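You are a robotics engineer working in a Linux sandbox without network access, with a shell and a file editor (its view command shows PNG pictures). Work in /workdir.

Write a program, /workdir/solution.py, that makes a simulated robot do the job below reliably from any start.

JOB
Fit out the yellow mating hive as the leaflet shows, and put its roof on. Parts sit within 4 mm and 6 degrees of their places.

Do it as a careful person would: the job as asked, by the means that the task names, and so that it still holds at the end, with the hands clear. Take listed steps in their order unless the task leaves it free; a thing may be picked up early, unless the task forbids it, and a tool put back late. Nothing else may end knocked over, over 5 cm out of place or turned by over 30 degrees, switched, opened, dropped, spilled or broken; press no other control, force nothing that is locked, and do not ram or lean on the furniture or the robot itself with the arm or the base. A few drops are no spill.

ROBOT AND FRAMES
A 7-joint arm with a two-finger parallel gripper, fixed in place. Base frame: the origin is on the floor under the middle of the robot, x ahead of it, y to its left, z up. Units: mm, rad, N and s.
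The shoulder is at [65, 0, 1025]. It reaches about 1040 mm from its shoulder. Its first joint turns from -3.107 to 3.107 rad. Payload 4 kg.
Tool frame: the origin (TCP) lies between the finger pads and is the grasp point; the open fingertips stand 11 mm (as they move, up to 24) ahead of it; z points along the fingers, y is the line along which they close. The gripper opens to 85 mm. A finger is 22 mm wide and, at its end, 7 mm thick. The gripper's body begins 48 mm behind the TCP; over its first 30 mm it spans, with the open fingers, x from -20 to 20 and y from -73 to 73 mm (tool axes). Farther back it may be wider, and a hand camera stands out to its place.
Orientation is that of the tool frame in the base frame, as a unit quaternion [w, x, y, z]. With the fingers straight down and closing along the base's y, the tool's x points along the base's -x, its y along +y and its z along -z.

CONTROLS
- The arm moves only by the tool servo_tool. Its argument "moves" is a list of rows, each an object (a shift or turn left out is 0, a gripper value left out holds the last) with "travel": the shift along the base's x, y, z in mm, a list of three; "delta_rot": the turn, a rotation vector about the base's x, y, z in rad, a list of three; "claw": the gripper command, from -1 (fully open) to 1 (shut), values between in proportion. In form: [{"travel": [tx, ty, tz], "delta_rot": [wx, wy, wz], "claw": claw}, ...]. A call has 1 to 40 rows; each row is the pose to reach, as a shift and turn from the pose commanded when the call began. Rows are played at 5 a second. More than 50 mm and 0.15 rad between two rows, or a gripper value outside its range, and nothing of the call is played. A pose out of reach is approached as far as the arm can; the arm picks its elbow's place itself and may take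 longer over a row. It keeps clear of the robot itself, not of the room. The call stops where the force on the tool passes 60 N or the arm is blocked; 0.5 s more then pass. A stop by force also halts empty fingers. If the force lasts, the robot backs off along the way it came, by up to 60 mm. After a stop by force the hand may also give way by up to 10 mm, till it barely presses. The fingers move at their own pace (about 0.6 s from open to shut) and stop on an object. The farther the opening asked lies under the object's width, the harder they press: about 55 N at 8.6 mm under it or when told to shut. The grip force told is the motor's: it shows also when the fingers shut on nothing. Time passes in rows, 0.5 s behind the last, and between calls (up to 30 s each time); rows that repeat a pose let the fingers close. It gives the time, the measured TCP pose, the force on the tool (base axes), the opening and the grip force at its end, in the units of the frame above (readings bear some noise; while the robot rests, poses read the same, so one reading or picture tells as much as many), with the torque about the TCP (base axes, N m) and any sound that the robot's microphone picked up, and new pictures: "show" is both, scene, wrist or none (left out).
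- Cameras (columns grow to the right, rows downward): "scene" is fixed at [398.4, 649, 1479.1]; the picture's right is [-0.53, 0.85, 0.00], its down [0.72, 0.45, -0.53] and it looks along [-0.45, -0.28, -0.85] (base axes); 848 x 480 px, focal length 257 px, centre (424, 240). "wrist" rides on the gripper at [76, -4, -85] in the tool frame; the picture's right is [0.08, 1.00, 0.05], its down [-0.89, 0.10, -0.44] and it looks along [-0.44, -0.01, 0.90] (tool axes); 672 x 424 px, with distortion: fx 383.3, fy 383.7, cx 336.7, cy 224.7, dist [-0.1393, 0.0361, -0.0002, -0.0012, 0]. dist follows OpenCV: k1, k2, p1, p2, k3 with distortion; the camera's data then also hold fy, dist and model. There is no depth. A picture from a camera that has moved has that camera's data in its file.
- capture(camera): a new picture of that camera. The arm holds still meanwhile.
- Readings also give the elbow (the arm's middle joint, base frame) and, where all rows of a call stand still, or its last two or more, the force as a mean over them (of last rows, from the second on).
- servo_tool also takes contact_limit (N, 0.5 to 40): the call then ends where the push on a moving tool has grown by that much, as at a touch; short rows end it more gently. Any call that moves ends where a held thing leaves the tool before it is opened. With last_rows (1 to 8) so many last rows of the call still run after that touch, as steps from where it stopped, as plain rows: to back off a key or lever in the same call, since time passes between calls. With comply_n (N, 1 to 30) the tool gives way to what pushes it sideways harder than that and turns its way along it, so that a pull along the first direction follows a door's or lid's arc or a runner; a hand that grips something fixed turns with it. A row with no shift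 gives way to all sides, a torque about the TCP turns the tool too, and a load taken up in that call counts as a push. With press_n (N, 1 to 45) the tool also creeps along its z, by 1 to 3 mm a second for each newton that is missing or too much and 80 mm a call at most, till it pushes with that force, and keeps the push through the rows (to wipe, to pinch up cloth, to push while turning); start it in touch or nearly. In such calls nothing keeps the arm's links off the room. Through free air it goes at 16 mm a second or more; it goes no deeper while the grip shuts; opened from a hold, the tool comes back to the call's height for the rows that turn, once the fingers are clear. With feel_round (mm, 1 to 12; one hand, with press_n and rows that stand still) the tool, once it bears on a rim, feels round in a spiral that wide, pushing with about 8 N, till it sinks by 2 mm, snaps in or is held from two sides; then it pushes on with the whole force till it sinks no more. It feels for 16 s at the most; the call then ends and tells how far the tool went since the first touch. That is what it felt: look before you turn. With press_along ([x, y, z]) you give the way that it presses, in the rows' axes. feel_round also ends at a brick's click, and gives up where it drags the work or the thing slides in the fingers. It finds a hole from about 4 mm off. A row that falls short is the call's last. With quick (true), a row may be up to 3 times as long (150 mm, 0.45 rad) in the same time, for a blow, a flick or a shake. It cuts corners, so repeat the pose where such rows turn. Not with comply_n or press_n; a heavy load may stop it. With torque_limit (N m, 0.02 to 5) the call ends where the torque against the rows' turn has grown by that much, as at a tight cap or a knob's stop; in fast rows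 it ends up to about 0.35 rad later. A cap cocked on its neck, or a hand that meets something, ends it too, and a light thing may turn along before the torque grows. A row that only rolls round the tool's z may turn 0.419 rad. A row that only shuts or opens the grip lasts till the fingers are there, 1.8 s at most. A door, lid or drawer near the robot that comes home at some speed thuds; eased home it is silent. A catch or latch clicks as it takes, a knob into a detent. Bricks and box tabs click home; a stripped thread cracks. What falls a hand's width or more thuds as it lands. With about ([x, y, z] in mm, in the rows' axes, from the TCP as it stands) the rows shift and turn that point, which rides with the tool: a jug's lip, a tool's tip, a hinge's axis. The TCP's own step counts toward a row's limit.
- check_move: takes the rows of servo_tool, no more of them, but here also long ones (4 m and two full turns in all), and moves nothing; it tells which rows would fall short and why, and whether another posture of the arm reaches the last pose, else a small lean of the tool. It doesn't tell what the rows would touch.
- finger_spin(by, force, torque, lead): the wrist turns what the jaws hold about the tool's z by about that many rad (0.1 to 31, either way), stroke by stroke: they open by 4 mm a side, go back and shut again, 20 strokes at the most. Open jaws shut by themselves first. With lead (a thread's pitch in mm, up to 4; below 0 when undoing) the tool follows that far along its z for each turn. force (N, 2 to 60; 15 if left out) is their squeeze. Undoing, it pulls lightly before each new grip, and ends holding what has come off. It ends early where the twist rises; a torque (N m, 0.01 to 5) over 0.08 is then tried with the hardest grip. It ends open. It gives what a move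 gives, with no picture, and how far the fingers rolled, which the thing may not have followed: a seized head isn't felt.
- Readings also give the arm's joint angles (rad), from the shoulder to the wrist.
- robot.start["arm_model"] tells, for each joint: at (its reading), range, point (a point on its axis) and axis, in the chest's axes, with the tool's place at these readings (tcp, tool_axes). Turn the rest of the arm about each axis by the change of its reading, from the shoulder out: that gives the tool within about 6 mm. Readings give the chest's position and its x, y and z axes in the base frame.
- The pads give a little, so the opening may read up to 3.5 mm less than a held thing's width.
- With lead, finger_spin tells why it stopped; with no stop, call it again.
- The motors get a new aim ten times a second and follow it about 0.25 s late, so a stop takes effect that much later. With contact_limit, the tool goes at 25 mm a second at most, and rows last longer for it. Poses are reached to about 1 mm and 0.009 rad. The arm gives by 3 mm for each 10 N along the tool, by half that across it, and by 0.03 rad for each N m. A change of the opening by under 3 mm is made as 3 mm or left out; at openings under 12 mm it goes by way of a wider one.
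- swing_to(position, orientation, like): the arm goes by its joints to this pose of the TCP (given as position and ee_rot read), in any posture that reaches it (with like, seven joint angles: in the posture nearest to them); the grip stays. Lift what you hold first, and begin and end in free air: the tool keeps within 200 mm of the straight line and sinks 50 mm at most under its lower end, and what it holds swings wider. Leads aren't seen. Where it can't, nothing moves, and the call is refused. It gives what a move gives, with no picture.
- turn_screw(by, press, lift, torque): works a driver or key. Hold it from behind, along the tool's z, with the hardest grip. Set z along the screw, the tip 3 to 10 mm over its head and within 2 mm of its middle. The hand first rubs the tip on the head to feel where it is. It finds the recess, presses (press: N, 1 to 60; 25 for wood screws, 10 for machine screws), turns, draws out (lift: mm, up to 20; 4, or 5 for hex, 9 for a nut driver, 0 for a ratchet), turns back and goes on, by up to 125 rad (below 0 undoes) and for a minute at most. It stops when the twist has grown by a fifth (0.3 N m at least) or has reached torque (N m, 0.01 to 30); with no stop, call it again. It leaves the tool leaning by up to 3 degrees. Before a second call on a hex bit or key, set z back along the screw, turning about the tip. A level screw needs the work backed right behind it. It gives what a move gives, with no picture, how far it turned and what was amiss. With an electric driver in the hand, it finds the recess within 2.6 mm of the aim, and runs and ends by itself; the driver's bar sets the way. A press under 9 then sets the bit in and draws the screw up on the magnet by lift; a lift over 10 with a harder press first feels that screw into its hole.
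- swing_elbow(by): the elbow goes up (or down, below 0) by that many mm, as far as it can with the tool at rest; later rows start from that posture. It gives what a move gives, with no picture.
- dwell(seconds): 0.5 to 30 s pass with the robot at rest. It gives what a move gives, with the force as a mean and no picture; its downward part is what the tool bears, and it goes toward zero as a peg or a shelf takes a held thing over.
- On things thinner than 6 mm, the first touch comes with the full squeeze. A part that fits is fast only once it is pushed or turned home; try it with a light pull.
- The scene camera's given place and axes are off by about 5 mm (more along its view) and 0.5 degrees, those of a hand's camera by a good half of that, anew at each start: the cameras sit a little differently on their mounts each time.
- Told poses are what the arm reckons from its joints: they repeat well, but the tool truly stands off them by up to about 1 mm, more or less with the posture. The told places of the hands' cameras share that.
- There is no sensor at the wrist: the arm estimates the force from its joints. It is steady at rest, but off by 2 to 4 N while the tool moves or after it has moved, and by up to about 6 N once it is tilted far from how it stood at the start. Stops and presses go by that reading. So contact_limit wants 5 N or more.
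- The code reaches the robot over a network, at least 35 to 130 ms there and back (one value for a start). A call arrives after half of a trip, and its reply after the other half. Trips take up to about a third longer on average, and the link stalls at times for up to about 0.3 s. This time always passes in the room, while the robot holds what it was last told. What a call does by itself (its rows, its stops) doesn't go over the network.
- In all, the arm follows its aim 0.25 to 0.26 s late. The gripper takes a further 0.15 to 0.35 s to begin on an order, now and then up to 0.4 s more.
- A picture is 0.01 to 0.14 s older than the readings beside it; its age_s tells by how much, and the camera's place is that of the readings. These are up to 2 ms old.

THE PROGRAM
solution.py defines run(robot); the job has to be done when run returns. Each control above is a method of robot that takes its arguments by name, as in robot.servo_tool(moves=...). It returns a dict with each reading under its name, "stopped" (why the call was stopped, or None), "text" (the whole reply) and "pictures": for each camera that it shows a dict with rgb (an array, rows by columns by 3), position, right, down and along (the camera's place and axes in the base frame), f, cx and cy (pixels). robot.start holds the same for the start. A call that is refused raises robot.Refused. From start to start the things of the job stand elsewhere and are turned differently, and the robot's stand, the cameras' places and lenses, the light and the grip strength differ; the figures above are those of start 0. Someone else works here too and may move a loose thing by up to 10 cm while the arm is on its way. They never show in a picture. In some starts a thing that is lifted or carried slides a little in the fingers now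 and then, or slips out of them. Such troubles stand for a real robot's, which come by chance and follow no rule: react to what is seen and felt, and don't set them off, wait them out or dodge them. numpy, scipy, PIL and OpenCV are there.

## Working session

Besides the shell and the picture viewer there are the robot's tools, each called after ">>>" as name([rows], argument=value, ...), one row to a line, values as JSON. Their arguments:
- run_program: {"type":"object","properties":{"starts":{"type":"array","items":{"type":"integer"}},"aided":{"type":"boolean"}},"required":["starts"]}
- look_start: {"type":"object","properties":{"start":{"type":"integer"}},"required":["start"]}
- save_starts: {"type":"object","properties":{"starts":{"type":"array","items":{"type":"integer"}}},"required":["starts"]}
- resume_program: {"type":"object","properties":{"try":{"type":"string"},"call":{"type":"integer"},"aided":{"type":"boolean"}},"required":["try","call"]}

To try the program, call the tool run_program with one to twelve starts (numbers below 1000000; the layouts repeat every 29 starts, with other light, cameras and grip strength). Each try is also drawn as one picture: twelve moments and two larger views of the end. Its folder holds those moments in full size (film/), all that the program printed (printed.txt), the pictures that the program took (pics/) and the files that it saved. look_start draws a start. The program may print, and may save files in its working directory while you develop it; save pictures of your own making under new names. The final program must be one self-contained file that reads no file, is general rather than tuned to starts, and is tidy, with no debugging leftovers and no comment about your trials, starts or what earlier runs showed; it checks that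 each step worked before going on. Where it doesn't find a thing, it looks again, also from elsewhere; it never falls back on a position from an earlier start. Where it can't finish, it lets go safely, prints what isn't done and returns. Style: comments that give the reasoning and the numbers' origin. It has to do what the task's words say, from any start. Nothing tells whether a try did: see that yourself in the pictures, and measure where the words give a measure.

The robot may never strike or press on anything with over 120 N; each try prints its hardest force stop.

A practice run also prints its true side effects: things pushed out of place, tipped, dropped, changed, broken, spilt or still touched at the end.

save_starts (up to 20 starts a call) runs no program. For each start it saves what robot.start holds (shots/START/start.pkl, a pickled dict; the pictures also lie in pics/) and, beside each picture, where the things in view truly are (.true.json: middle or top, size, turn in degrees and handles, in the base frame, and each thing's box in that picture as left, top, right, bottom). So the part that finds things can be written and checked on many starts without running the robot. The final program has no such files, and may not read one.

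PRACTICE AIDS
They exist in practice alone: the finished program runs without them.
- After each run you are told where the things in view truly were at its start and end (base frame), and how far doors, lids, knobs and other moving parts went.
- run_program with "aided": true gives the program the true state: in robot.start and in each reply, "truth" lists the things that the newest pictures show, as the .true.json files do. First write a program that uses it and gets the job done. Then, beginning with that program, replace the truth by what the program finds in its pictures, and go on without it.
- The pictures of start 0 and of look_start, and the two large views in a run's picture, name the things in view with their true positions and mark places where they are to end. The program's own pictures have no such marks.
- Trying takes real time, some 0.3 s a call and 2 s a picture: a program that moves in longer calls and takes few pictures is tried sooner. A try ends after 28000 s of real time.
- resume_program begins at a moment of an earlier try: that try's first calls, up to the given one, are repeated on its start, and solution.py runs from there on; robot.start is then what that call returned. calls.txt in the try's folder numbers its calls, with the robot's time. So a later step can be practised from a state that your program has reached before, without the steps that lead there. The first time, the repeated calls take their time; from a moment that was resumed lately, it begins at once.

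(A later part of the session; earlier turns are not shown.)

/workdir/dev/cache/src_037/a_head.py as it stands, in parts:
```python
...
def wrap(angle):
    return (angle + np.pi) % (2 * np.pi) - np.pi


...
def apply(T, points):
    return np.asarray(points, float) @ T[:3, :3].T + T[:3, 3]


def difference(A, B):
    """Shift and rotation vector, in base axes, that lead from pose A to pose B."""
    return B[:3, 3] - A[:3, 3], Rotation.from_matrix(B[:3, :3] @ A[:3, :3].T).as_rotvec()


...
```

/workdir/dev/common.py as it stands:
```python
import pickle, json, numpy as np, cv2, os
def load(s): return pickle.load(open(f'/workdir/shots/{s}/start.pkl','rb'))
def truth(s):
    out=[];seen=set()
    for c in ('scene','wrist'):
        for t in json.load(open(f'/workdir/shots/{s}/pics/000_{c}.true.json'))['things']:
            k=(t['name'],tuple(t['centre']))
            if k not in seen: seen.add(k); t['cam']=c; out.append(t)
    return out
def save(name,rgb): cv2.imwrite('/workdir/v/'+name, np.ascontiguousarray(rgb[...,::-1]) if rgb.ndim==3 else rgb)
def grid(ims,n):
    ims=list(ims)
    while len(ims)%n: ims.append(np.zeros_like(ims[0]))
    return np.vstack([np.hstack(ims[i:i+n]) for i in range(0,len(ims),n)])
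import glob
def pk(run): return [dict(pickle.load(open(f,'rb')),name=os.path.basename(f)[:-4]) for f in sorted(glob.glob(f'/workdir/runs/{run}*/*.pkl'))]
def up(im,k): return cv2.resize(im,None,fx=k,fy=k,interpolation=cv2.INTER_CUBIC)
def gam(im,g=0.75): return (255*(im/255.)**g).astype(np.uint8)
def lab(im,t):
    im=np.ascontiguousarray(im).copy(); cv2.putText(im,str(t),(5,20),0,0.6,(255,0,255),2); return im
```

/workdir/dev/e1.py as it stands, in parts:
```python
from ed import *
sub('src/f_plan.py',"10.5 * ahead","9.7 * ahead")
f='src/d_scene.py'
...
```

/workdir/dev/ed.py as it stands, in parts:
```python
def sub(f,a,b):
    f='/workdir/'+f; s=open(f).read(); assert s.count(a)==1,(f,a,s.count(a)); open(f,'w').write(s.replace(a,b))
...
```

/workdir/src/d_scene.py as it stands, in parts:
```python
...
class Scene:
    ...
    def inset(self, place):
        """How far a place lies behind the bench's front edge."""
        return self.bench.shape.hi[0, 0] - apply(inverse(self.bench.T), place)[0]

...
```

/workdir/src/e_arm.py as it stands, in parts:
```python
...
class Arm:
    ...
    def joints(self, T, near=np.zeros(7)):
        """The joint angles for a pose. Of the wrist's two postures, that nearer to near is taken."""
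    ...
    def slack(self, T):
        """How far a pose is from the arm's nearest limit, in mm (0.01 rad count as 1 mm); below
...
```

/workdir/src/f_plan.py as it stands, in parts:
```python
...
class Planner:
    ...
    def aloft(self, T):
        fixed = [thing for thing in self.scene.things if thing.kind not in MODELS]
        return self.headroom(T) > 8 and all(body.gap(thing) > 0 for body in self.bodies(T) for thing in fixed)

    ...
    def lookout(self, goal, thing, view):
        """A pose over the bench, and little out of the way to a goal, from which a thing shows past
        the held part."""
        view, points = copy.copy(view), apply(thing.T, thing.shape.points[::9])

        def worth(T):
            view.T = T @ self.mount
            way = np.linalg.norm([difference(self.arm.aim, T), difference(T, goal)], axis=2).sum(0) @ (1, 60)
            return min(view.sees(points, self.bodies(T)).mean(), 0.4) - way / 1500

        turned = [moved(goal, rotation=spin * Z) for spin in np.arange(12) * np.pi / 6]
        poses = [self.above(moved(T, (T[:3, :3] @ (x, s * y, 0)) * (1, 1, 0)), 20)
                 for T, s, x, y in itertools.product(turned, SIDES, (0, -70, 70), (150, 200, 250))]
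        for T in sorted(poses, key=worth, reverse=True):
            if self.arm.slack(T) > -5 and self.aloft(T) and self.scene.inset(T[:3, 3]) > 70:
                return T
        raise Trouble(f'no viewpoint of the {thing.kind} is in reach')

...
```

```bash
cd /workdir; cat src/g_job.py
```

```text
# -------------------------------------------------------------------------------------- job

# Survey pictures: bearing and distance of the camera from the shoulder, and its outward lean.
# Together they take in all that the arm can reach between its right and its mast.
SURVEY = ((1.57, 510, 0.25), (1.13, 420, 0.42), (0.61, 420, 0.42), (0.09, 420, 0.42), (-0.44, 420, 0.42))
VANTAGES = (0, 0), (0.1, 170), (0.3, 60), (0, 200)      # changes of bearing and distance from survey to survey
ORDER = ('excluder', 'feeder', 'frame', 'frame', 'frame', 'slide', 'crown board', 'roof')
MOVES, SETBACKS = 24, 9      # the most that one part is granted
# Spreads of a held part in the tool's axes: the play of the fingers; how well it is known where
# they took it; and how far it may have slid and turned between them.
SETTLING, TAKING = (0.3, 1, 0.3, 0.012, 0.003, 0.012), (1.8, 0.1, 1.8, 0.001, 0.01, 0.001)
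SLIDING = (7, 0.1, 7, 0.001, 0.12, 0.001)
# Offsets at which a part is tried in its seat, in units of its play.
FEELING = ((0, 0), (0, 0), (0, 1), (0, -1), (1, 0), (-1, 0), (0, 2), (0, -2), (1, 1.5), (-1, -1.5), (1.5, -1), (-1.5, 1),
           (0, 3), (0, -3), (2, 0.5), (-2, -0.5), (0, 4), (0, -4))


class Job:
    def __init__(self, robot):
        self.robot, self.arm, self.scene = robot, Arm(robot), Scene()
        self.vantages = itertools.cycle(VANTAGES)
        self.view = View(robot.start['pictures']['wrist'], [], [])
        self.plan = Planner(self.arm, self.scene, inverse(self.arm.T) @ self.view.told)

    def picture(self):
        plan = self.plan
        view = self.view = View(self.robot.capture(camera='wrist')['pictures']['wrist'], [], self.scene.things)
        self.arm.T = view.told @ inverse(plan.mount)       # newer than the last reading
        view.T, view.hand = view.told @ self.scene.mount_error, plan.bodies(self.arm.T)
        if plan.held:
            plan.held.T = self.arm.T @ inverse(plan.grip.T)
        return view

    def rise(self):
        if self.plan.headroom(self.arm.aim) < 10:
            self.arm.hoist(self.plan.above(self.arm.aim))

    def travel(self, T):
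        self.rise()
        top = self.plan.above(T)
        for angles in self.plan.route(top):
            self.arm.swing(angles)
        if abs(top - T).max() > 1:
            self.arm.hoist(T)

    def picture_from(self, T):
        self.travel(T)
        return self.picture()

    def look_at(self, thing, side):
        return self.picture_from(self.plan.viewpoint(thing, side))

    def survey(self):
        """Pictures of the whole bench. Each survey is taken from other places than the last, as
        one thing may hide another."""
        shift, reach = next(self.vantages)
        views = []
        for bearing, far, lean in SURVEY:
            outward = level(bearing - shift)
            eye = self.arm.shoulder + (far + reach) * outward + (250 - reach / 2) * Z
            views.append(self.picture_from(self.plan.sighting(eye, (lean - reach / 900) * outward - Z, bearing - shift)))
        return views

    def measure(self):
        """Finds the bench and the things, and calibrates the camera on them."""
        scene, arm = self.scene, self.arm
        views = self.survey()
        scene.begin(views)
        for kind in list(RESTS)[1:]:
            scene.things += [scene.make(kind, pose(), found=False) for _ in range(ORDER.count(kind) or 1)]
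            scene.find(kind, views)
            if kind in ('crown board', 'hive', 'slide'):
                scene.calibrate(views, (4, 3, 2))
        scene.find_leaflet(views)
        scene.things.append(Thing('robot', ROBOT, pose(arm.shoulder)))
        # Only with the hand turned and tilted does an error of the mount differ from a shift of the things.
        hive = self.hive
        if not hive.found:
            raise Trouble('the hive was not found')
        for spin in (-1.6, 0, 1.6):
            T = standing(hive.middle, arm.bearing(hive.middle) + spin) @ DOWNWARD
            views.append(self.picture_from(self.plan.above(T, 80)))
            scene.align(views[-1])
        scene.calibrate(views, (5, 3, 2, 2))
        scene.update(views)
        scene.find_bench(views)
        if min(support(outlines([view], hive)) for view in views[-3:]) < 0.5:
            raise Trouble('the hive does not show at one place in all pictures')

    def seek(self, part, hints=()):
        """Looks from four sides for a part that may lie anyhow. If it shows only weakly or far from
        the middle, it is looked at again there; if not at all, the places round about are searched."""
        scene, first = self.scene, part.T
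        part.found, self.plan.tallest = False, 1.8 * RIM      # it may stand on top of something
        for search_round in range(6):
            views, guess = [], part.middle
            for azimuth in self.arm.bearing(guess) + (np.arange(4) + (search_round + 1) / 2) * np.pi / 2:
                with contextlib.suppress(Trouble):
                    views.append(self.look_at(part, 1.5 * Z + level(azimuth)))
            scene.confirm(views)
            worth, part.T = scene.hunt(part, views, [part.T, *hints]) if views else (0, first)
            if worth > (0 if search_round else 0.04) and np.linalg.norm((part.middle - guess)[:2]) < 90:
                part.found = True
                for kind in RESTS:      # it may have pushed something aside
                    scene.find(kind, views)
                break
            if not worth:
                part.T = moved(first, 170 * level(self.arm.bearing(guess) + search_round * np.pi / 2))
        self.plan.tallest = RIM

    def take_stock(self, kind, hints):
        """Clears the hand, and finds anew all that is not yet fitted."""
        held = self.plan.held
        self.put_back()
        self.rise()
        self.arm.grip(WIDEST)
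        if held and not held.found:
            self.seek(held, [self.origin.T, *hints])
        self.scene.update(self.survey())
        for part in self.scene.all(kind):
            if not part.found:
                self.seek(part, hints)

    @property
    def hive(self):
        return self.scene.all('hive')[0]

    def seats(self, holder, place, depth, home, play, drop=0, yaws=(0, np.pi)):
        size = self.scene.size
        return [Seat(holder, standing(size * np.array(place), yaw), size * depth, size * home, play, drop)
                for yaw in yaws]

    def slots(self, part):
        """Seats in the slotted block, where the slide can stand while the hand changes its grip."""
        block = self.scene.all('block')[0]
        places = (SHORT_SLOT, 0), (5, np.pi / 2), (42, np.pi / 2), (80, np.pi / 2)
        return [seat for y, yaw in places if part.kind == 'slide' and block.found for seat in self.seats(
            block, (0, y, SLOT_FLOOR), SLOT_TOP - SLOT_FLOOR, 13, (1, 0.5), drop=6, yaws=(yaw, yaw + np.pi))]

    def drag(self, part, seats):
        """Drags a plate that cannot be gripped a stretch toward the bench's edge."""
        arm, plan, slide = self.arm, self.plan, self.scene.all('slide')[0]
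        haul = Haul(plan, part, seats)
        if slide.found and haul.sweeps(slide) and sum(thing is slide for thing, _ in plan.tried) < 3:
            if self.carry(slide, [], [[seat for seat in plan.clearings(slide) if not haul.sweeps(slide.at(seat.T))]]):
                return
        poses = haul.next_leg()
        arm.grip(STRADDLE)
        self.travel(moved(poses[0], 20 * Z))
        arm.line(moved(poses[0], -8 * Z), 1, contact_limit=TOUCH)
        # With 10 N on them the fingertips hold the plate better than the bench does.
        offset = pose(difference(poses[0], arm.aim)[0])
        arm.play([offset @ T for A, B in zip(poses[:1] + poses, poses) for T in waypoints(A, B, 3)],
                 press_n=10, press_along=[0, 0, -1])
        part.T, arm.aim = arm.T @ inverse(poses[0]) @ part.T, arm.T
        arm.line(moved(arm.aim, 30 * Z), 5)
        arm.aim = arm.T
        self.rise()
        arm.grip(WIDEST)
        self.seek(part)

    def take(self, part, grip, views):
        """Grips a part and lifts it clear."""
        arm, plan, scooping = self.arm, self.plan, grip.scoop is not None
        goal = entered(part, Seat(None, part.T), grip).T @ grip.T
        opening = plan.opening(part, goal, grip.width)[0]
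        arm.grip(opening)
        self.scene.refit(part, views + [self.picture_from(goal @ pose(-BACK_OFF * Z))])
        self.origin = entered(part, plan.present_seat(part), grip)
        goal = self.origin.T @ grip.T
        arm.move(goal @ pose(-0.7 * BACK_OFF * Z), contact_limit=BUMP)
        if arm.line(goal, 3, contact_limit=TOUCH) and scooping:
            arm.line(moved(goal, self.origin.aside), 3, contact_limit=BUMP)
        goal = moved(goal, scooping * self.origin.aside)
        short = np.linalg.norm(difference(arm.T, goal)[0])
        if short < 3:
            arm.grip(0)
        # The pads give by up to 3.5 mm, and a skewed part turns square to them.
        if short >= 3 or not (-4.5 if grip.firm else -11) < arm.opening - grip.width < 2:
            felt = f'stopped {short:.0f} mm short of' if short >= 3 else f'shut to {arm.opening} mm on'
            self.withdraw(opening)
            raise Trouble(f'the fingers {felt} the {part.kind}')
        # The pads have centred and squared the part; its other three freedoms stay as they were.
        shift, rotation = difference(pose(), inverse(goal) @ arm.T)
        self.taken = grip.T @ moved(pose(), shift * (1, 0, 1), rotation * Y)
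        plan.held, plan.grip = part, grip._replace(T=self.taken)
        if self.origin.aside.any() and not scooping:
            arm.move(moved(arm.aim, self.origin.aside), contact_limit=BUMP)
        arm.move(moved(arm.aim, (self.origin.depth + HOVER) * Z), contact_limit=25)

    def check_hold(self, view):
        """Measures how the part sits in the fingers. If it slides at all, it is mostly downward, as
        it is turned now or was on its way. Where the picture tells nothing, the last measure stands."""
        plan, tool = self.plan, self.arm.T
        T = tool @ inverse(self.taken)
        up = T[:3, :3] @ self.origin.T[2, :3]
        ups = unit(np.linspace(Z, up, 1 if up[2] > 0.9 else 4))
        trials = [(moved(T, -sink * up), (SETTLING, TAKING, SETTLING), 0.045 * np.sqrt(sink))
                  for sink, up in [(0, Z), *itertools.product((3, 5, 7, 10, 13), ups)]]
        trials += [(start, (SETTLING, SLIDING, SETTLING), 0.25) for start in (plan.held.T, moved(T, -7 * Z))]
        best_fit(plan.held, [view], trials, tool @ pose(12 * Z))
        if support(outlines([view], plan.held)) > SURE:
            plan.grip = plan.grip._replace(T=inverse(plan.held.T) @ tool)

    def put(self, seat):
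        """Lowers the held part into a seat until it bears there, and lets go. Where it is caught
        on the way, it is lifted a little, looked at again and tried a little to one side."""
        arm, plan, part = self.arm, self.plan, self.plan.held
        wide = part.kind in ('crown board', 'roof')       # these hide the hive below them

        def over(height, offset=(0, 0)):
            return moved(seat_pose(seat) @ pose((*offset, 0)) @ plan.grip.T, height * Z)

        def look():
            if seat.holder:
                self.check_hold(self.picture())
                if not wide:
                    self.scene.refit(seat.holder, [self.view])

        if wide and seat.holder:      # a last look on the way, as someone may have moved the hive
            if shows(self.picture_from(plan.lookout(over(0), seat.holder, self.view)), seat.holder) < 0.45:
                self.scene.refit(seat.holder, [self.view])
        aside = (0, -4 if part.kind == 'slide' and seat.holder is self.hive else 0)    # off the wall
        self.travel(plan.above(over(seat.depth + HOVER, aside)))
        look()
        height = seat.depth
        arm.hoist(over(height + 8, aside))
        for offset in np.array(FEELING) * seat.play:
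            look()
            if arm.line(over(height + 4, offset), 2, contact_limit=TOUCH):
                arm.line(over(-12, offset), 2, contact_limit=TOUCH)
            height = arm.T[2, 3] - over(0)[2, 3]
            if height < -10:
                raise Trouble(f'nothing bears the {part.kind} at its place')
            if height < seat.home:
                part.T = seat_pose(seat)
                return self.withdraw(min(plan.opening(part, arm.T, plan.grip.width)[0], arm.opening + 11))
            arm.move(moved(arm.aim, 7 * Z), 3)
        raise Trouble(f'the {part.kind} stops {height:.0f} mm above its place')

    def withdraw(self, opening):
        """Opens the fingers as far as given, and takes them out along their axis."""
        self.plan.held = None
        self.arm.grip(opening)
        self.arm.line(self.arm.aim @ pose(-BACK_OFF * Z), contact_limit=BUMP)
        self.rise()
        self.arm.grip(WIDEST)

    def put_back(self):
        """Sets a held part down where it came from, or else in another free place, or else on
        whatever is below it. One that has slipped out is thought to lie under the hand."""
        arm, plan, part = self.arm, self.plan, self.plan.held
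        if not part:
            return
        seats = [seat for seat in plan.clearings(part) + self.slots(part) if plan.merit(part, seat, plan.grip) > -np.inf]
        for seat in [self.origin, *seats[:2], None][int(self.origin.aside.any()):]:
            with contextlib.suppress(Trouble):
                arm.grip(0)
                part.T = arm.T @ inverse(plan.grip.T)
                fall = (self.scene.table - part.heights.min()) * Z
                if arm.opening < plan.grip.width / 2:
                    plan.held, part.T, part.found = None, moved(part.T, fall), False
                elif seat:
                    self.put(seat)
                else:
                    arm.line(moved(arm.aim, fall), contact_limit=TOUCH)
                    part.T = arm.T @ inverse(plan.grip.T)
                    self.withdraw(arm.opening + 11)
            if not plan.held:
                return
        raise Trouble(f'the {part.kind} cannot be set down')

    def inspect(self, thing, twist):
        """Looks at a thing from two sides, and at the hive if the thing is on it. If it does not
        show, it is looked at from two other sides. Gives the views."""
        fitted = thing.gap(self.hive) < 2
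        T = (self.hive if fitted else thing).T
        front = -1.3 * T[:3, 1] * (1, 1, 0) * (thing.kind in ('slide', 'roof'))      # from there the entrance shows
        for turned, least in ((twist, SURE), (twist + 0.7, FAINT + 0.05)):
            views = [self.look_at(thing, 1.3 * Z + apply(turn(s * turned * Z), front + s * level(yaw_of(T))))
                     for s in SIDES]
            with contextlib.suppress(Trouble):
                if fitted:
                    self.scene.refit(self.hive, views, least)
                if self.scene.refit(thing, views, least):
                    if thing.kind == 'slide' and thing.T[2, 2] < 0.9:
                        self.scene.find_knob(thing, views)
                    return views
        thing.found = False
        raise Trouble(f'the {thing.kind} was not found')

    def carry(self, part, views, stages):
        """Moves a part to a seat of the earliest stage that it can reach. Tells whether there was one."""
        grip, seat = self.plan.choose(part, stages)
        if grip:
            if seat.holder and not (seat.holder is self.hive and seat.holder.found):
                self.inspect(seat.holder, 0)      # it may be out of view once the part is held
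            self.plan.tried.append((part, grip))
            self.take(part, grip, views)
            self.put(seat)
        return bool(grip)

    def install(self, kind, seats):
        """Gets a part into one of its seats, and ends only when it has been seen there."""
        plan, failed = self.plan, []

        def turn_of(part):
            """A part that has reached the hive comes first, and one that lies under another last."""
            return plan.hindrance(part) > 3, part.gap(self.hive) > 2, failed.count(part), misfit(part, seats)

        part = trouble = None
        for _ in range(MOVES):
            try:
                if trouble:
                    self.take_stock(kind, [seat_pose(seats[0])])
                part = min((thing for thing in self.scene.loose if thing.kind == kind), key=turn_of)
                if trouble and failed.count(part) % 4 == 3:      # its pose may be wrong although it fits
                    self.seek(part)
                views = self.inspect(part, -0.4 * (len(failed) % 3 == 2))
                if misfit(part, seats) < 0.9:
                    part.holder = self.hive
                    return
                if kind == 'excluder':
                    if not self.carry(part, views, [seats]):
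                        self.drag(part, seats)
                elif not self.carry(part, views, [seats, self.slots(part)] + 2 * [plan.clearings(part)]):
                    raise Trouble(f'no grip on the {kind} is in reach')
                trouble = None
            except Trouble as met:
                if len(failed) == SETBACKS:
                    raise
                print(f'Looking again, as {met}.')
                trouble, failed = met, failed + [part]
        raise Trouble(f'the {kind} could not be brought to its place')

    def stand_clear(self):
        self.put_back()
        self.travel(self.plan.above(self.arm.aim, 120))

    def work(self):
        for tries_left in range(len(VANTAGES))[::-1]:
            try:
                self.measure()
                break
            except Trouble as met:
                if not tries_left:
                    raise
                print(f'Looking again, as {met}.')
        hive = self.hive
        self.install('excluder', self.seats(hive, (GROOVE, 0, FLOOR), RIM - FLOOR, 22, (1, 1.5)))
        self.install('feeder', self.seats(hive, (68, 0, FLOOR), RIM - FLOOR, 15, (2, 2)))
        for x in NOTCHES:
            self.install('frame', self.seats(hive, (x, 0, NOTCH - 78), RIM - NOTCH + 78, 8.3, (1, 1), drop=7))
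        self.install('slide', self.seats(hive, (ENTRANCE, -WALL - GUIDE_GAP / 2, FLOOR), GUIDE_TOP - FLOOR, 18, (1.5, 0.8),
                                         drop=8, yaws=[0]))
        self.install('crown board', self.seats(hive, (0, 0, LEDGE), RIM - LEDGE, 2.3, (1.5, 1.5)))
        self.install('roof', self.seats(hive, (0, 0, 102), RIM - 102, 5, (1.5, 1.5)))


def run(robot):
    job = Job(robot)
    try:
        job.work()
        print('The hive is fitted out and has its roof on.')
    except (Trouble, robot.Refused) as trouble:
        fitted = [thing.kind for thing in job.scene.things if thing.holder]
        print(f'Not done, as {trouble}. Still to be fitted: {", ".join(ORDER[len(fitted):])}.')
    with contextlib.suppress(Trouble, robot.Refused):
        job.stand_clear()
```

```bash
cd /workdir; sed -n 255,305p src/d_scene.py; cat dev/wrap.py; cat dev/x10.py; cat dev/mkres.py dev/restore.py; cat build.sh dev/lg.sh
```

```text
        best_fit(thing, views, trials, pose(thing.middle))
        # Each view counts by itself, as the thing may have been moved between them.
        ratings = [shows(line.view, thing) for line in outlines(views, thing) if line.weight.sum() > 20]
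        T, thing.T = thing.T, before
        if ratings:
            thing.found = min(ratings) > (FAINT if thing.kind in HUES else least)
            if not thing.found:
                raise Trouble(f'the {thing.kind} does not show where it was expected')
            self.shift(thing, T)
        return bool(ratings)

    def shift(self, thing, T):
        """Gives a thing the pose at which it has been found, along with the parts that were set in it."""
        for part in self.things:
            if part.holder is thing:
                part.T = T @ inverse(thing.T) @ part.T
        thing.T, thing.found = T, True

    def find_leaflet(self, views):
        """The leaflet matters as an obstacle: a white board, 420 mm wide give or take a tenth, that
        roughly faces the robot and leans back at 54 degrees. It is sought as the free place and the
        size at which the pictures are bluer just inside its lower and side edges than just outside."""
        slope = np.array([0, 0.59, 0.81])
        pairs = np.array([[(x * X + 12 * slope, x * X - 14 * Y) for x in np.linspace(-185, 185, 7)]]
                         + [[(s * 196 * X + up * slope, s * 226 * X + up * slope) for up in range(20, 160, 20)]
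                            for s in SIDES])
        # Places on the bench are complex numbers here.
        occupied = np.vstack([apply(thing.T, thing.shape.points[::20]) for thing in self.things]) @ (1, 1j, 0)
        least, most = (550, 0, -0.55, 0.9), (950, 1.5, 0.55, 1.1)
        trials = self.random.uniform(least, most, (30000, 4))
        for width in (25, 15, 8, 4, 0):
            far, bearing, askew, size = trials.T[..., None]
            places, facings = far * np.exp(1j * bearing), size * np.exp(1j * (bearing + askew))
            flat = places + facings * (pairs.reshape(-1, 3) @ (-1j, 1, 0))
            points = np.dstack([flat.real, flat.imag, self.table + size * pairs[..., 2].ravel()])
            contrast = count = 0
            for view in views:
                blue = logarithm(view.light(view.project(points))[..., 2]).reshape(-1, *pairs.shape[:3])
                seen = view.sees(points.reshape(-1, 3), []).reshape(blue.shape).all(3)
                contrast += (np.clip(blue @ (1, -1), -0.4, 0.4) * seen).sum(2)
                count += seen.sum(2)
            others = (occupied - places) / facings
            crowded = ((abs(others.real - 100) < 85) & (abs(others.imag) < 200)).any(1)
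            best = trials[np.argsort(crowded - (contrast / (count + 4)).min(1))[:60]]
            trials = np.repeat(best, 50, 0) + width * self.random.normal(size=(3000, 4)) / (1, 700, 200, 400)
            trials = np.clip(trials, least, most)
        far, bearing, askew, size = np.median(best[:20], 0)
        steps = Shape(size * np.array([(span(230), (0.72 * z - 10, 200), (z, z + 27)) for z in range(0, 270, 27)]))
        T = standing(far * level(bearing) + self.table * Z, bearing + askew - np.pi / 2)
        self.things.append(Thing('leaflet', steps, T))



# ---- development wrapper
import pickle, time, traceback, sys
np.set_printoptions(suppress=True, precision=1, linewidth=220, sign=' ')
_log = None; _n = [0]; _job = [None]; _truth = [None]
def L(*a): print(*a, file=_log, flush=True)
def D(A, B):
    s, r = difference(pose(), inverse(A) @ B); return '[%.1f %.1f %.1f | %.1f %.1f %.1f]' % (*s, *np.degrees(r))
NAMES={'hive':'hive body','roof':'hive roof','crown board':'crown board','frame':'wax frame','stand':'frame stand','feeder':'fondant feeder','excluder':'queen excluder','block':'slotted block','slide':'entrance slide','leaflet':'mating hive leaflet'}
def _err(t):
    Ls = [o for o in _truth[0] or [] if o['name'] == NAMES.get(t.kind)]
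    if not Ls: return ''
    m = t.middle; o = min(Ls, key=lambda o: np.linalg.norm(o['centre'] - m)); per = 360 if t.kind in ('hive', 'block', 'leaflet') else 180
    return 'ERR %.1f,%.1f,%.1f/%.1f tilt %s' % (*(m - o['centre']), (np.degrees(yaw_of(t.T)) - o['yaw'] + per / 2) % per - per / 2, o.get('tilt'))
class _Proxy:
    def __init__(s, r): s._r = r; s.start = r.start; s.Refused = r.Refused
    def __getattr__(s, k):
        f = getattr(s._r, k)
        def g(**kw):
            r = f(**kw); _n[0] += 1
            if k == 'capture': _truth[0] = r.get('truth')
            return r
        return g
def _patch(cls, name):
    def deco(f):
        old = getattr(cls, name); setattr(cls, name, lambda self, *a, **k: f(old, self, *a, **k))
    return deco
@_patch(Arm, 'arrived')
def _(old, s, T):
    sh, ro = difference(T, s.T); snd = [l for l in s.reply['text'].split('\n') if l.split(':')[0] not in ('time','position','ee_rot','force','wrist_torque','grip_width','gripper_force','joint angles','elbow','chest position','chest axes','truth','mean force','stops so far',"joints allow a turn about the tool's z of")]
    L('   #%d t%.0f' % (_n[0], s.reply['time']), sys._getframe(2).f_code.co_name[:4], s.T[:3, 3].round(), 'e', sh, ro * 1000, 'F', s.reply['force'], 'w', s.opening, *[x.replace('the force on the tool changed by as much as was asked','TOUCH').split("; the commanded")[0][:200] for x in snd]); return old(s, T)
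@_patch(View, '__init__')
def _(old, s, p, *a):
    old(s, p, *a); s.n = _n[0]; s.meta = {k: v for k, v in p.items() if k != 'rgb'}
_bf = best_fit; _fits = []
def best_fit(thing, views, trials, frame):
    T0 = thing.T; _bf(thing, views, trials, frame); M = pose(thing.shape.middle); r = ['%.2f(%.0f)' % (shows(l.view, thing), l.weight.sum()) for l in outlines(views, thing)]
    L('  fit%d' % len(_fits), thing.kind, sys._getframe(1).f_code.co_name[0] + '.' + sys._getframe(2).f_code.co_name, [v.n for v in views], *r, D(T0 @ M, thing.T @ M), _err(thing))
    S = _job[0].scene
    _fits.append(dict(kind=thing.kind, T0=T0, T=thing.T, trials=trials, frame=frame, size=S.size, table=S.table, r=r, others=[(t.kind, t.T) for t in S.things if t is not thing and t.kind in MODELS], views=[(v.n, v.meta, v.T, [(h.shape.lo, h.shape.hi, h.T) for h in v.hand if h.shape is not thing.shape]) for v in views], truth=_truth[0]))
def _trace(cls, name):
    @_patch(cls, name)
    def _(old, s, *a, **k):
        L(name.upper(), *[x.kind for x in a if isinstance(x, Thing)], *[x for x in a if isinstance(x, str)], 'cpu %.0f' % time.process_time())
        return old(s, *a, **k)
for _k in ('drag', 'take', 'put', 'withdraw', 'take_stock', 'put_back', 'install'):
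    if hasattr(Job, _k): _trace(Job, _k)
@_patch(Trouble, '__init__')
def _(old, s, *a): old(s, *a); L('TROUBLE', *a)
@_patch(Job, '__init__')
def _(old, s, r): _job[0] = s; old(s, r)
@_patch(Job, 'measure')
def _(old, s, *a):
    r = old(s, *a); S = s.scene
    L('MEASURED table %.1f size %.4f (%.1f) mount' % (S.table, S.size, S.size * 224), D(pose(), S.mount_error), *['\n   %s %s %.0f %s' % (t.kind, t.middle, np.degrees(yaw_of(t.T)), _err(t)) for t in S.things]); return r
@_patch(Planner, 'choose')
def _(old, s, part, *a):
    g, seat = old(s, part, *a)
    if g: L('  choose %.0f+%.0f' % (s.merit(part, entered(part, s.present_seat(part), g), g), s.merit(part, seat, g)), g.T[:3, 3], 'lean %.0f w %.0f' % (np.degrees(np.arccos(-g.T[2, 2])), g.width), g.firm if g.scoop is None else 'SCOOP%.0f' % g.cost, seat.holder and seat.holder.kind)
    return g, seat
@_patch(Scene, 'update')
def _(old, s, views):
    T = [t.middle for t in s.loose]; old(s, views)
    L('  update', *['%s %s %.2f moved %.0f;' % (t.kind, t.found, support(outlines(views, t)), np.linalg.norm(t.middle - m)) for t, m in zip(s.loose, T) if not t.found or np.linalg.norm(t.middle - m) > 3])
@_patch(Scene, 'hunt')
def _(old, s, t, views, hints):
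    _seeks.append(dict(_state(), kind=t.kind, index=s.things.index(t), views=_views(views), truth=[o for o in _truth[0] or [] if o['name'] == NAMES[t.kind]], hints=hints))
    w, T = old(s, t, views, hints)
    L('  hunt%d' % (len(_seeks) - 1), t.kind, len(views), 'w %.3f' % w, t.at(T).middle - s.table * Z, 'off %.0f tilt %.0f' % (np.linalg.norm((t.at(T).middle - t.middle)[:2]), np.degrees(np.arccos(np.clip(T[2, 2], -1, 1)))), _err(t.at(T)), *[u.kind for u in s.things if not u.found and u is not t]); return w, T
@_patch(Job, 'check_hold')
def _(old, s, v):
    G = s.plan.grip.T; old(s, v); L('  hold', D(G, s.plan.grip.T), 'total', D(s.taken, s.plan.grip.T))
@_patch(Arm, 'line')
def _(old, s, T, pace=20, **k):
    r = old(s, T, pace, **k); f = sys._getframe(2)
    if f.f_code.co_name == 'put' and (not r or T[2, 3] < f.f_locals['over'](-2)[2, 3]): L('  height %.1f' % (s.T[2, 3] - f.f_locals['over'](0)[2, 3]), f.f_locals['offset'])
    return r
@_patch(Job, 'inspect')
def _(old, s, part, *a):
    r = old(s, part, *a)
    if part.gap(s.hive) < 2: L('  seen', part.kind, D(s.hive.T, part.T), '/k', apply(inverse(s.hive.T), part.T[:3, 3]) / s.scene.size)
    return r
_states = []; _DROPS = {}; _rng = np.random.default_rng(0); _seeks = []
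def _state():
    j = _job[0]; S = j.scene
    return dict(n=_n[0], start={k: j.robot.start[k] for k in ('arm_model', 'chest position', 'chest axes')}, mount=j.plan.mount, table=S.table, size=S.size, mount_error=S.mount_error,
                things=[(t.kind, t.T, bool(t.holder), t.found) for t in S.things], places=S.places, bench=(S.bench.shape.lo, S.bench.shape.hi, S.bench.T))
def _views(V): return [(v.n, v.meta, v.T, [(h.shape.lo, h.shape.hi, h.T) for h in v.hand]) for v in V]
@_patch(Job, 'picture')
def _(old, s):
    r = old(s)
    if s.scene.bench: _states.append(_state())
    return r
@_patch(Arm, 'swing')
def _(old, s, angles):
    held = _job[0].plan.held; todo = _DROPS.get(held.kind) if held else None
    if todo and todo[0] is not None:
        Ts = [s.tool(q) for q in np.linspace(s.angles, angles, 400)]; way = np.cumsum([0] + [np.linalg.norm(difference(a, b)[0]) for a, b in zip(Ts, Ts[1:])])
        t = np.cumsum([0] + [max(np.linalg.norm(difference(a, b)[0]) / 25, np.linalg.norm(difference(a, b)[1]) / 0.13) for a, b in zip(Ts, Ts[1:])])
        idx = np.searchsorted(t, np.arange(1, t[-1])).tolist()[:36] + [399] * (3 if t[-1] < 36 else 0); dist = min(todo.pop(0), way[idx[-3]]); k = int(np.searchsorted(way[idx], dist)); idx = idx[:k + 2]
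        rows = [dict(travel=difference(s.aim, Ts[i])[0].tolist(), delta_rot=difference(s.aim, Ts[i])[1].tolist(), **({'claw': 1 - 2 * min(s.opening + 14, 85) / 85} if j >= k - 1 else {})) for j, i in enumerate(idx)]
        s.read(s.robot.servo_tool(moves=rows)); s.aim = Ts[idx[-1]] if np.linalg.norm(difference(s.T, Ts[idx[-1]])[0]) < 4 else s.T; L('DROPPED', held.kind, 'after %.0f' % dist)
        raise Trouble('the part has slipped out of the fingers')
    return old(s, angles)
@_patch(Job, 'withdraw')
def _(old, s, *a):
    todo = _DROPS.get(s.plan.held.kind) if s.plan.held else None
    if todo and todo[0] is None: todo.pop(0)
    return old(s, *a)
_run = run
def run(robot):
    global _log, _rng
    _rng = np.random.default_rng(int(abs(sum(robot.start['position'])) * 1000))
    _log = open('log.txt', 'w'); t0 = time.time()
    pickle.dump(robot.start, open('start.pickle', 'wb'))
    try: _run(_Proxy(robot))
    except Exception: L(traceback.format_exc()); print('CRASH')
    L('END real %.0f cpu %.0f calls %d' % (time.time() - t0, time.process_time(), _n[0]))
    for n, o in (('fits', _fits), ('states', _states), ('seeks', _seeks)): pickle.dump(o, open(n + '.pickle', 'wb'))
def _run(robot):
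    job = Job(robot); job.measure(); _DROPS['excluder'] = [_rng.uniform(0, 1) ** 1.2 * 300 + 20]
    job.install('excluder', job.seats(job.hive, (GROOVE, 0, FLOOR), RIM - FLOOR, 22, (1, 1.5))); print('OK')
# mkres.py RUN STATE body.py : builds solution.py = src + wrap + restored state + body
import sys, base64, zlib, re
from lib import *
r, idx, body = sys.argv[1], int(sys.argv[2]), sys.argv[3]
d = run_dir(r)
if os.path.exists(d + '/states.pickle'):
    st = [s for s in pickle.load(open(d + '/states.pickle', 'rb')) if s['n'] <= idx][-1]
else:
    s0 = pickle.load(open(d + '/start.pickle', 'rb')); a = Arm(FakeRobot(s0))
    f = [f for f in pickle.load(open(d + '/fits.pickle', 'rb')) if f['views'][-1][0] <= idx][-1]
    n, meta, T, _ = f['views'][-1]; told = View(dict(meta, rgb=np.zeros((4, 4, 3))), [], []).told
    m = re.search(r'leaflet \[(.*?)\] (\S+)', open(d + '/log.txt').read())
    L = standing(np.array(m[1].split(), float), np.radians(float(m[2]))) @ pose((0, -102.5, -145))
    things = [(k, T_, False, True) for k, T_ in f['others'] + [(f['kind'], f['T'])]] + [('leaflet', L, False, True)]
    st = dict(n=n, start={k: s0[k] for k in ('arm_model', 'chest position', 'chest axes')}, mount=inverse(a.T) @ View(s0['pictures']['wrist'], [], []).told,
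              table=f['table'], size=f['size'], mount_error=inverse(told) @ T, things=things, bench=[t[1][:3, 3] for t in things[:-1]])
blob = base64.b64encode(zlib.compress(pickle.dumps(st))).decode()
src = ''.join(open(f).read() for f in sorted(_g.glob('/workdir/src/*.py'))) if 0 else ''.join(open(f).read() for f in sorted(glob.glob('/workdir/src/*.py')))
src += open('/workdir/dev/wrap.py').read() + '\n_BLOB = %r\n_N0 = %d\n' % (blob, idx) + open('/workdir/dev/restore.py').read() + open(body).read()
compile(src, 'solution.py', 'exec'); open('/workdir/solution.py', 'w').write(src); print('state at', st['n'])
import base64, zlib
def _run(robot):
    st = pickle.loads(zlib.decompress(base64.b64decode(_BLOB))); _n[0] = _N0
    r = robot.dwell(seconds=0.5); r = dict(r, **st['start']); r['pictures'] = robot.capture(camera='wrist')['pictures']; robot.start = r
    job = Job(robot); S = job.scene; job.plan.mount = st['mount']
    S.table, S.size, S.mount_error, S.places = st['table'], st['size'], st['mount_error'], st['places']; lo, hi, T = st['bench']; S.bench = Thing('bench', Shape([list(zip(lo[0], hi[0]))]), T)
    for kind, T, held, found in st['things']:
        t = S.make(kind, T) if kind in MODELS else Thing('leaflet', Shape([(span(245), (0.72 * z - 10, 215), (z, z + 29)) for z in range(0, 290, 29)]), T) if kind == 'leaflet' else None
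        if t: t.found, t.holder = found, held or None; S.things.append(t)
    for t in S.things:
        if t.holder: t.holder = job.hive
    S.things.append(Thing('robot', ROBOT, pose(job.arm.shoulder)))
    body(job)
def tr(kind): return [{k: o[k] for k in ('centre', 'yaw', 'tilt')} for o in _truth[0] or [] if o['name'] == NAMES[kind]]
#!/bin/sh
cd /workdir
if [ "$1" = clean ]; then cat src/*.py > solution.py; else cat src/*.py dev/wrap.py $1 > solution.py; fi
python -c "import ast;ast.parse(open('/workdir/solution.py').read())"
#!/bin/sh
for d in /workdir/runs/$1_start${2:-*}; do python3 - $d <<'P'
import sys,re
out=['== '+sys.argv[1].split('start')[1]]
for l in open(sys.argv[1]+'/log.txt'):
    l=l.strip()
    if l.startswith('fit'): last=re.sub(r' \[[^]]*\]| tilt.*','',l)
    if l.startswith('INSTALL'): out.append('|'+l.split()[1][:2])
    elif l.startswith('choose') and 'lean' in l:
        m=re.match(r'(-?\w+)\+(-?\w+)',l.split()[1]); out.append('>'+l.split()[-1][:1]+('(%s)'%l.split()[1] if min(float(m[1]),float(m[2]))<45 else '')+'S'*('SCOOP' in l))
    elif l.startswith('height'): out.append('%.0f'%float(l.split()[1]))
    elif 'TOUCH' in l or 'left the tool' in l: pass
    elif l.startswith('TROUBLE'): out.append('!!'+(last if 'not show' in l else 'SLIP' if 'slipped' in l else l[8:60])+'!!')
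    elif l.startswith('#') and not re.search(r'w [\d.]+$',l): out.append('<'+l.split()[0]+l.split(' w ')[1][4:80].replace('stopped in row','').replace('the arm was ','')+'>')
    elif l.startswith('hold'):
        v=[float(x) for x in re.findall(r'-?[\d.]+',l)][:6]
        if max(map(abs,v[:3]))>2.5 or max(map(abs,v[3:]))>1.5: out.append('hold(%.0f,%.0f,%.0f|%.0f)'%(*v[:3],max(v[3:],key=abs)))
    elif l.startswith('hunt'):
        w=l.split(); e=re.search(r'ERR ([-\d.,]+)/\S+ tilt (\S+)(.*)',l); out.append('%s(%s o%s T%s %s)'%(w[0],w[4][1:4],l.split('off ')[1].split()[0],l.split('tilt ')[1].split()[0],'e%.0f T%s%s'%(max(abs(float(x)) for x in e[1].split(',')),e[2],e[3]) if e else ''))
    elif l.startswith('update '):
        u=[x.strip() for x in l[7:].split(';') if x and ('False' in x or int(x.split()[-1])>8)]
        if u: out.append('update(%s)'%'; '.join(u))
    elif l.startswith(('DROPPED','DRAG')): out.append(l[:4])
    elif l.startswith('END') or 'Error' in l: out.append(l[:100])
print(*out)
P
done
```

```bash
cd /workdir; cat dev/h9.py dev/g6.py dev/lib.py dev/ed.py dev/pics.py; ls; ls runs 2>/dev/null | tail -5; df -h . | tail -1
```

```text
from g6 import *
S,P=at_state('38_104',395); t=S.all('crown board')[0]; fin=seats_of(S,'crown board'); print(t.heights[:8]-S.table)
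for _ in range(3):
    t0=time.time(); g,seat=P.choose(t,[fin]+2*[P.clearings(t)]); print(g and (g.T[:3,3],g.cost,P.merit(t,entered(t,P.present_seat(t),g),g),P.merit(t,seat,g),seat.T[2,2]),time.time()-t0)
    if not g or seat.holder: break
    t.T=seat.T
for d in sorted(glob.glob('/workdir/runs/038_start*')):
  r=d.split('/')[-1][1:].replace('start',''); out=[]
  for kind in ('crown board','roof'):
    txt=open(d+'/log.txt').read()
    if 'TAKE '+kind not in txt: continue
    n=int([l for l in txt.split('TAKE '+kind)[0].split('\n') if l.startswith('   #')][-1].split()[0][1:])
    S,P=at_state(r,n); t=S.all(kind)[0]; h=S.all('hive')[0]; g,seat=P.choose(t,[seats_of(S,kind)]); P.held,P.grip=t,g; P.arm.opening=g.width; setarm(P,P.above(t.T@g.T)); v=first_views(r,S.things,1)[0]; G=seat_pose(seat)@g.T
    t0=time.time(); T=P.lookout(G,h,v); v.T=T@P.mount
    out.append('%.2f d%.0f+%.0f/%.0f r%.1f+%.1f %.1fs'%(v.sees(apply(h.T,h.shape.points),P.bodies(T)).mean(),*[np.linalg.norm(difference(a,b)[0][:2]) for a,b in ((P.arm.T,T),(T,G),(P.arm.T,G))],*[abs(P.arm.joints(a)-P.arm.joints(b)).max() for a,b in ((P.arm.T,T),(T,G))],time.time()-t0))
  print(r,*out,sep=' | ')
from f3 import *
def at_state(r,n):
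    st=[s for s in pickle.load(open(run_dir(r)+'/states.pickle','rb')) if s['n']<=n][-1]; S=scene_of(st); return S,planner_of(r,st,S)
def setarm(P,T): P.arm.T=P.arm.aim=T; P.arm.angles=P.arm.joints(T)
if __name__=='__main__':
  for r,n in (('34_0',288),('34_10',158),('34_2',321)):
    S,P=at_state(r,n); e=S.all('excluder')[0]; fin=seats_of(S,'excluder'); g,seat=P.choose(e,[fin],[]); a=P.arm
    P.held,P.grip=e,g; a.opening=3; T=P.above(entered(e,Seat(None,e.T),g).T@g.T); setarm(P,T); G=P.above(moved(seat_pose(seat)@g.T,130*Z))
    print(r,a.wrist(T),a.slack(T),a.angles,a.joints(G))
    rb=S.all('robot')[0]
    print([(round(P.headroom(a.tool(q))),round(P.bodies(a.tool(q))[0].gap(rb)),round(mast_room(a.upper*bent(*q[:2])[:,2],a.wrist(a.tool(q)))[0])) for q in np.linspace(a.angles,a.joints(G),10)])
    try: print(len(P.route(G)))
    except Trouble: print('none')
import glob as _g
from common import *
for _f in sorted(_g.glob('/workdir/src/*.py')): exec(compile(open(_f).read(),_f,'exec'))
np.set_printoptions(suppress=True,precision=2,linewidth=220)
def tool_of(p): return pose(p['tcp'],Rotation.from_quat(np.roll(p['q'],-1)).as_matrix())
def view_of(p,things=()):
    T=tool_of(p); lens=apply(inverse(T),p['position']) if 'scene' not in p['name'] else np.array([80,0,-83.])
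    v=View(p,[Thing('hand',hand_shape(p['grip'],tuple(lens)),T)],things); v.rgb=p['rgb']; v.name=p['name']; return v
def truth_of(P):
    out={}
    for p in P:
        for t in p['truth'] or []:
            L=out.setdefault(t['name'],[])
            if all(np.linalg.norm(np.subtract(t['centre'],o['centre']))>8 for o in L): L.append(t)
    return out
def overlay(v,things,k=1.0,col=(0,255,255)):
    im=up(gam(v.rgb),k)
    for t in things:
        for l in outlines([v],t):
            w,o=l.match(2)
            for q,ww,oo in zip(l.pixels,w/l.weight,o): cv2.circle(im,tuple(np.round(((q+.5)*k-.5)*16).astype(int).tolist()),14,col if ww*np.exp(-.5*oo*oo)>.35 else (255,0,255),-1,cv2.LINE_AA,4)
    return im
RUNS=['012_start%d'%s for s in range(29,39)]+['011_start%d'%s for s in (10,15,18)]

NAMES={'hive':'hive body','roof':'hive roof','crown board':'crown board','frame':'wax frame','stand':'frame stand','feeder':'fondant feeder','excluder':'queen excluder','block':'slotted block','slide':'entrance slide','leaflet':'mating hive leaflet'}
def err(t,T):
    L=T.get(NAMES[t.kind])
    if not L: return '?'
    m=t.middle; o=min(L,key=lambda o:np.linalg.norm(o['centre']-m)); per=360 if t.kind in ('hive','block','leaflet') else 180
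    return '%.0f,%.0f,%.0f/%.0f'%(*(m-o['centre']),(np.degrees(yaw_of(t.T))-o['yaw']+per/2)%per-per/2)
def crop(v,t,k=5,h=56,things=None,out=400,at=None):
    im=overlay(v,things or [t],k); c=((v.project(t.middle if at is None else at)+.5)*k).astype(int); c=np.clip(c,0,im.shape[1::-1]); im=cv2.copyMakeBorder(im,*[h*k]*4,0)
    return cv2.resize(im[c[1]:c[1]+2*h*k,c[0]:c[0]+2*h*k],(out,out),interpolation=cv2.INTER_AREA)
class FakeRobot:
    def __init__(s,start): s.start=start
def true_scene(s):
    L={}
    for q in (s,s+29):
        if q<40:
            for t in truth(q):
                if q==s or t['name'] not in L or L[t['name']][0]['q']==q: t['q']=q; L.setdefault(t['name'],[]).append(t)
    h=L['hive body'][0]; S=Scene(); S.table=h['foot_top_z'][0]; S.size=k=h['size'][0]/224
    def add(kind,t,rest=pose()):
        th=S.make(kind,standing((0,0,S.table),np.radians(t['yaw']))@pose(rest[:3,3]*k,rest[:3,:3])); th.T=moved(th.T,(t['centre']-th.middle)*[1,1,0]); S.things.append(th); return th
    for kind in ('hive','roof','crown board','feeder'): add(kind,L[NAMES[kind]][0])
    F=[add('frame',t,pose((0,0,21))) for t in L['wax frame']]
    S.things.append(S.make('stand',standing((*np.mean([f.middle[:2] for f in F],0),S.table),yaw_of(F[0].T))))
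    e=add('excluder',L['queen excluder'][0],pose((0,0,6))); S.things.append(S.make('block',S.within(e,(0,-42.5,-6))))
    t=L['entrance slide'][0]; add('slide',t,RESTS['slide'][t['tilt']>85][0])
    if 'mating hive leaflet' in L:
        t=L['mating hive leaflet'][0]
        S.things.append(Thing('leaflet',Shape([(span(245), (0.72 * z - 40, 185), (z, z + 29)) for z in range(0, 290, 29)]),standing((*t['centre'][:2],S.table),np.radians(t['yaw']))@pose((0,30-t['size'][1]/2,0))))
    st=load(s); a=Arm(FakeRobot(st)); w=st['pictures']['wrist']
    S.things.append(Thing('robot',ROBOT,pose(a.shoulder)))
    return S,Planner(a,S,inverse(a.T)@pose(w['position'],square(np.column_stack([w['right'],w['down'],w['along']]))))
def run_dir(r): return _g.glob(f'/workdir/runs/{r.split("_")[0].zfill(3)}_start{r.split("_")[1]}')[0]
def pic(r,n):
    d=run_dir(r); f=sorted(_g.glob(d+'/pics/*_wrist.png'),key=lambda p:int(os.path.basename(p).split('_')[0]))[1+captures(r).index(n)][:-4]
    m=json.load(open(f+'.json')); m['rgb']=cv2.imread(f+'.png')[...,::-1]; return m
def load_fit(r,i):
    f=pickle.load(open(run_dir(r)+'/fits.pickle','rb'))[i]; S=Scene(); S.size=f['size']; S.table=f['table']
    S.things+=[S.make(*o) for o in f['others']]; t=S.make(f['kind'],f['T']); S.things.append(t); V=[]
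    for n,meta,T,hands in f['views']:
        p=dict(meta,rgb=pic(r,n)['rgb']); v=View(p,[Thing('hand',Shape([list(zip(a,b)) for a,b in zip(lo,hi)]),H) for lo,hi,H in hands],S.things); v.T=T; v.rgb=p['rgb']; V.append(v)
    return f,S,t,V
def D(A,B):
    s,r=difference(pose(),inverse(A)@B); return '[%.1f %.1f %.1f | %.1f %.1f %.1f]'%(*s,*np.degrees(r))
def captures(r): return [int(l.split()[0]) for l in open(run_dir(r)+'/calls.txt') if 'capture' in l]
def first_views(r,things,count=5):
    f=run_dir(r)+'/start.pickle'; st=pickle.load(open(f,'rb')) if os.path.exists(f) else load(int(r.split('_')[1])); a=Arm(FakeRobot(st)); mount=inverse(a.T)@View(st['pictures']['wrist'],[],[]).told; V=[]
    for n in captures(r)[:count]:
        p=pic(r,n); v=View(p,[],things); v.hand=[Thing('hand',hand_shape(85,tuple(mount[:3,3])),v.told@inverse(mount))]; v.rgb=p['rgb']; V.append(v)
    return V
LEAF=Shape([(span(245), (0.72 * z - 10, 215), (z, z + 29)) for z in range(0, 290, 29)])
def scene_of(st):
    S=Scene(); S.table,S.size,S.mount_error=st['table'],st['size'],st['mount_error']
    if 'places' in st: S.places=st['places']; lo,hi,T=st['bench']; S.bench=Thing('bench',Shape([list(zip(lo[0],hi[0]))]),T)
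    for kind,T,held,found in st['things']:
        t=S.make(kind,T) if kind in MODELS else Thing(kind,globals().get('LEAFLET',LEAF) if kind=='leaflet' else ROBOT,T); t.found,t.holder=found,held or None; S.things.append(t)
    for t in S.things:
        if t.holder: t.holder=S.all('hive')[0]
    return S
def views_of(r,L,S):
    V=[]
    for n,meta,T,hands in L:
        p=dict(meta,rgb=pic(r,n)['rgb']); v=View(p,[Thing('hand',Shape([list(zip(a,b)) for a,b in zip(lo,hi)]),H) for lo,hi,H in hands],S.things); v.T=T; v.rgb=p['rgb']; V.append(v)
    return V
def seeks(r): return pickle.load(open(run_dir(r)+'/seeks.pickle','rb'))
def load_seek(r,i):
    f=seeks(r)[i]; S=scene_of(f); return f,S,S.things[f['index']],views_of(r,f['views'],S)
def planner_of(r,f,S): return Planner(Arm(FakeRobot(pickle.load(open(run_dir(r)+'/start.pickle','rb')))),S,f['mount'])
DROPRUNS=['23_0']+['24_%d'%i for i in range(1,12)]
def sub(f,a,b):
    f='/workdir/'+f; s=open(f).read(); assert s.count(a)==1,(f,a,s.count(a)); open(f,'w').write(s.replace(a,b))
def between(f,a,b,new):
    f='/workdir/'+f; s=open(f).read(); assert s.count(a)==1,(f,a,s.count(a)); i=s.index(a); j=s.index(b,i) if b else len(s); open(f,'w').write(s[:i]+new+s[j:])
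# pics.py run [slice] [cols] [scale]
from common import *
import sys
r=sys.argv[1]; d=glob.glob(f'/workdir/runs/{r.split("_")[0].zfill(3)}_start{r.split("_")[1]}')[0]
F=sorted(glob.glob(d+'/pics/*_wrist.png'),key=lambda p:int(os.path.basename(p).split('_')[0]))
F=eval('F[%s]'%sys.argv[2]) if len(sys.argv)>2 else F; n=int(sys.argv[3]) if len(sys.argv)>3 else 2; k=float(sys.argv[4]) if len(sys.argv)>4 else 2/n
save('a.png',grid([lab(cv2.resize(gam(cv2.imread(f)[...,::-1]),None,fx=k,fy=k,interpolation=cv2.INTER_AREA),os.path.basename(f)[:3]) for f in F],n))
build.sh
dev
pics
runs
shots
solution.py
src
start0
v
038_start95
038_start96
038_start97
038_start98
038_start99
/dev/vda        252G  7.1G   75G   9% /
```

```bash
cd /workdir/dev; export OMP_NUM_THREADS=1; python - <<'E'
from ed import *
sub('src/f_plan.py',"""        view, points = copy.copy(view), apply(thing.T, thing.shape.points[::9])

        def worth(T):
            view.T = T @ self.mount
            way = np.linalg.norm([difference(self.arm.aim, T), difference(T, goal)], axis=2).sum(0) @ (1, 60)
""","""        arm, view, points = self.arm, copy.copy(view), apply(thing.T, thing.shape.points[::9])

        def worth(T):
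            view.T = T @ self.mount
            way = sum(np.linalg.norm(difference(T, end)[0]) + 60 * abs(arm.joints(T) - arm.joints(end)).max()
                      for end in (arm.aim, goal))
""")
sub('src/f_plan.py',"""            if self.arm.slack(T) > -5 and self.aloft(T) and self.scene.inset(T[:3, 3]) > 70:""","""            if arm.slack(T) > -5 and self.aloft(T) and self.scene.inset(T[:3, 3]) > 70:""")
# practice drops: accumulate the distance over the stretches
sub('dev/wrap.py',"""        t = np.cumsum([0] + [max(""","""        f = sys._getframe(2); more = f.f_code.co_name == 'travel' and abs(angles - s.joints(f.f_locals['top'])).max() > 1e-6 or (held.kind in ('roof', 'crown board') and f.f_back.f_code.co_name == 'picture_from')
        if more and todo[0] > way[-1]: todo[0] -= way[-1]; return old(s, angles)
        t = np.cumsum([0] + [max(""")
E
python h9.py
```

```text
[40.27 35.76 11.89  7.38 45.46 40.94 17.07 12.56]
(array([ 53.5 , -67.53,   2.33]), 88.85, np.float64(2.3122293350621987), np.float64(14.694606144686205), np.float64(0.9004471023526769)) 1.779409646987915
(array([ 0.  ,  0.  , 30.23]), np.float64(0.0), np.float64(123.60985563327439), np.float64(117.43593111380828), np.float64(1.0)) 0.5639426708221436
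38_100 | 0.50 d111+212/322 r0.8+0.5 0.2s | 0.38 d281+166/402 r1.5+0.4 0.3s
38_101 | 0.46 d152+150/301 r0.7+0.3 0.3s | 0.41 d146+166/304 r0.8+0.3 0.3s
38_102 | 0.42 d144+212/352 r0.3+0.9 0.3s | 0.45 d184+166/334 r1.1+0.8 0.4s
38_103 | 0.47 d101+260/359 r0.2+0.9 0.5s | 0.44 d41+200/209 r0.3+1.3 0.5s
38_104 | 0.53 d75+212/286 r0.9+0.6 0.3s
38_93 | 0.59 d139+260/398 r0.6+1.7 0.5s | 0.56 d63+212/274 r0.4+1.9 0.5s
38_94 | 0.57 d38+212/243 r0.8+2.7 0.3s | 0.61 d90+259/346 r0.8+1.8 0.3s
38_95 | 0.43 d162+166/328 r1.2+1.8 0.4s | 0.44 d136+150/280 r1.6+1.8 0.4s
38_96
38_97 | 0.41 d119+212/317 r0.3+0.9 0.3s | 0.48 d186+166/338 r0.7+0.5 0.3s
38_98 | 0.62 d118+166/267 r1.2+0.5 0.2s | 0.51 d73+150/218 r0.4+0.7 0.3s
38_99 | 0.68 d203+150/351 r0.7+1.9 0.5s | 0.45 d209+165/372 r0.4+0.8 0.5s
```

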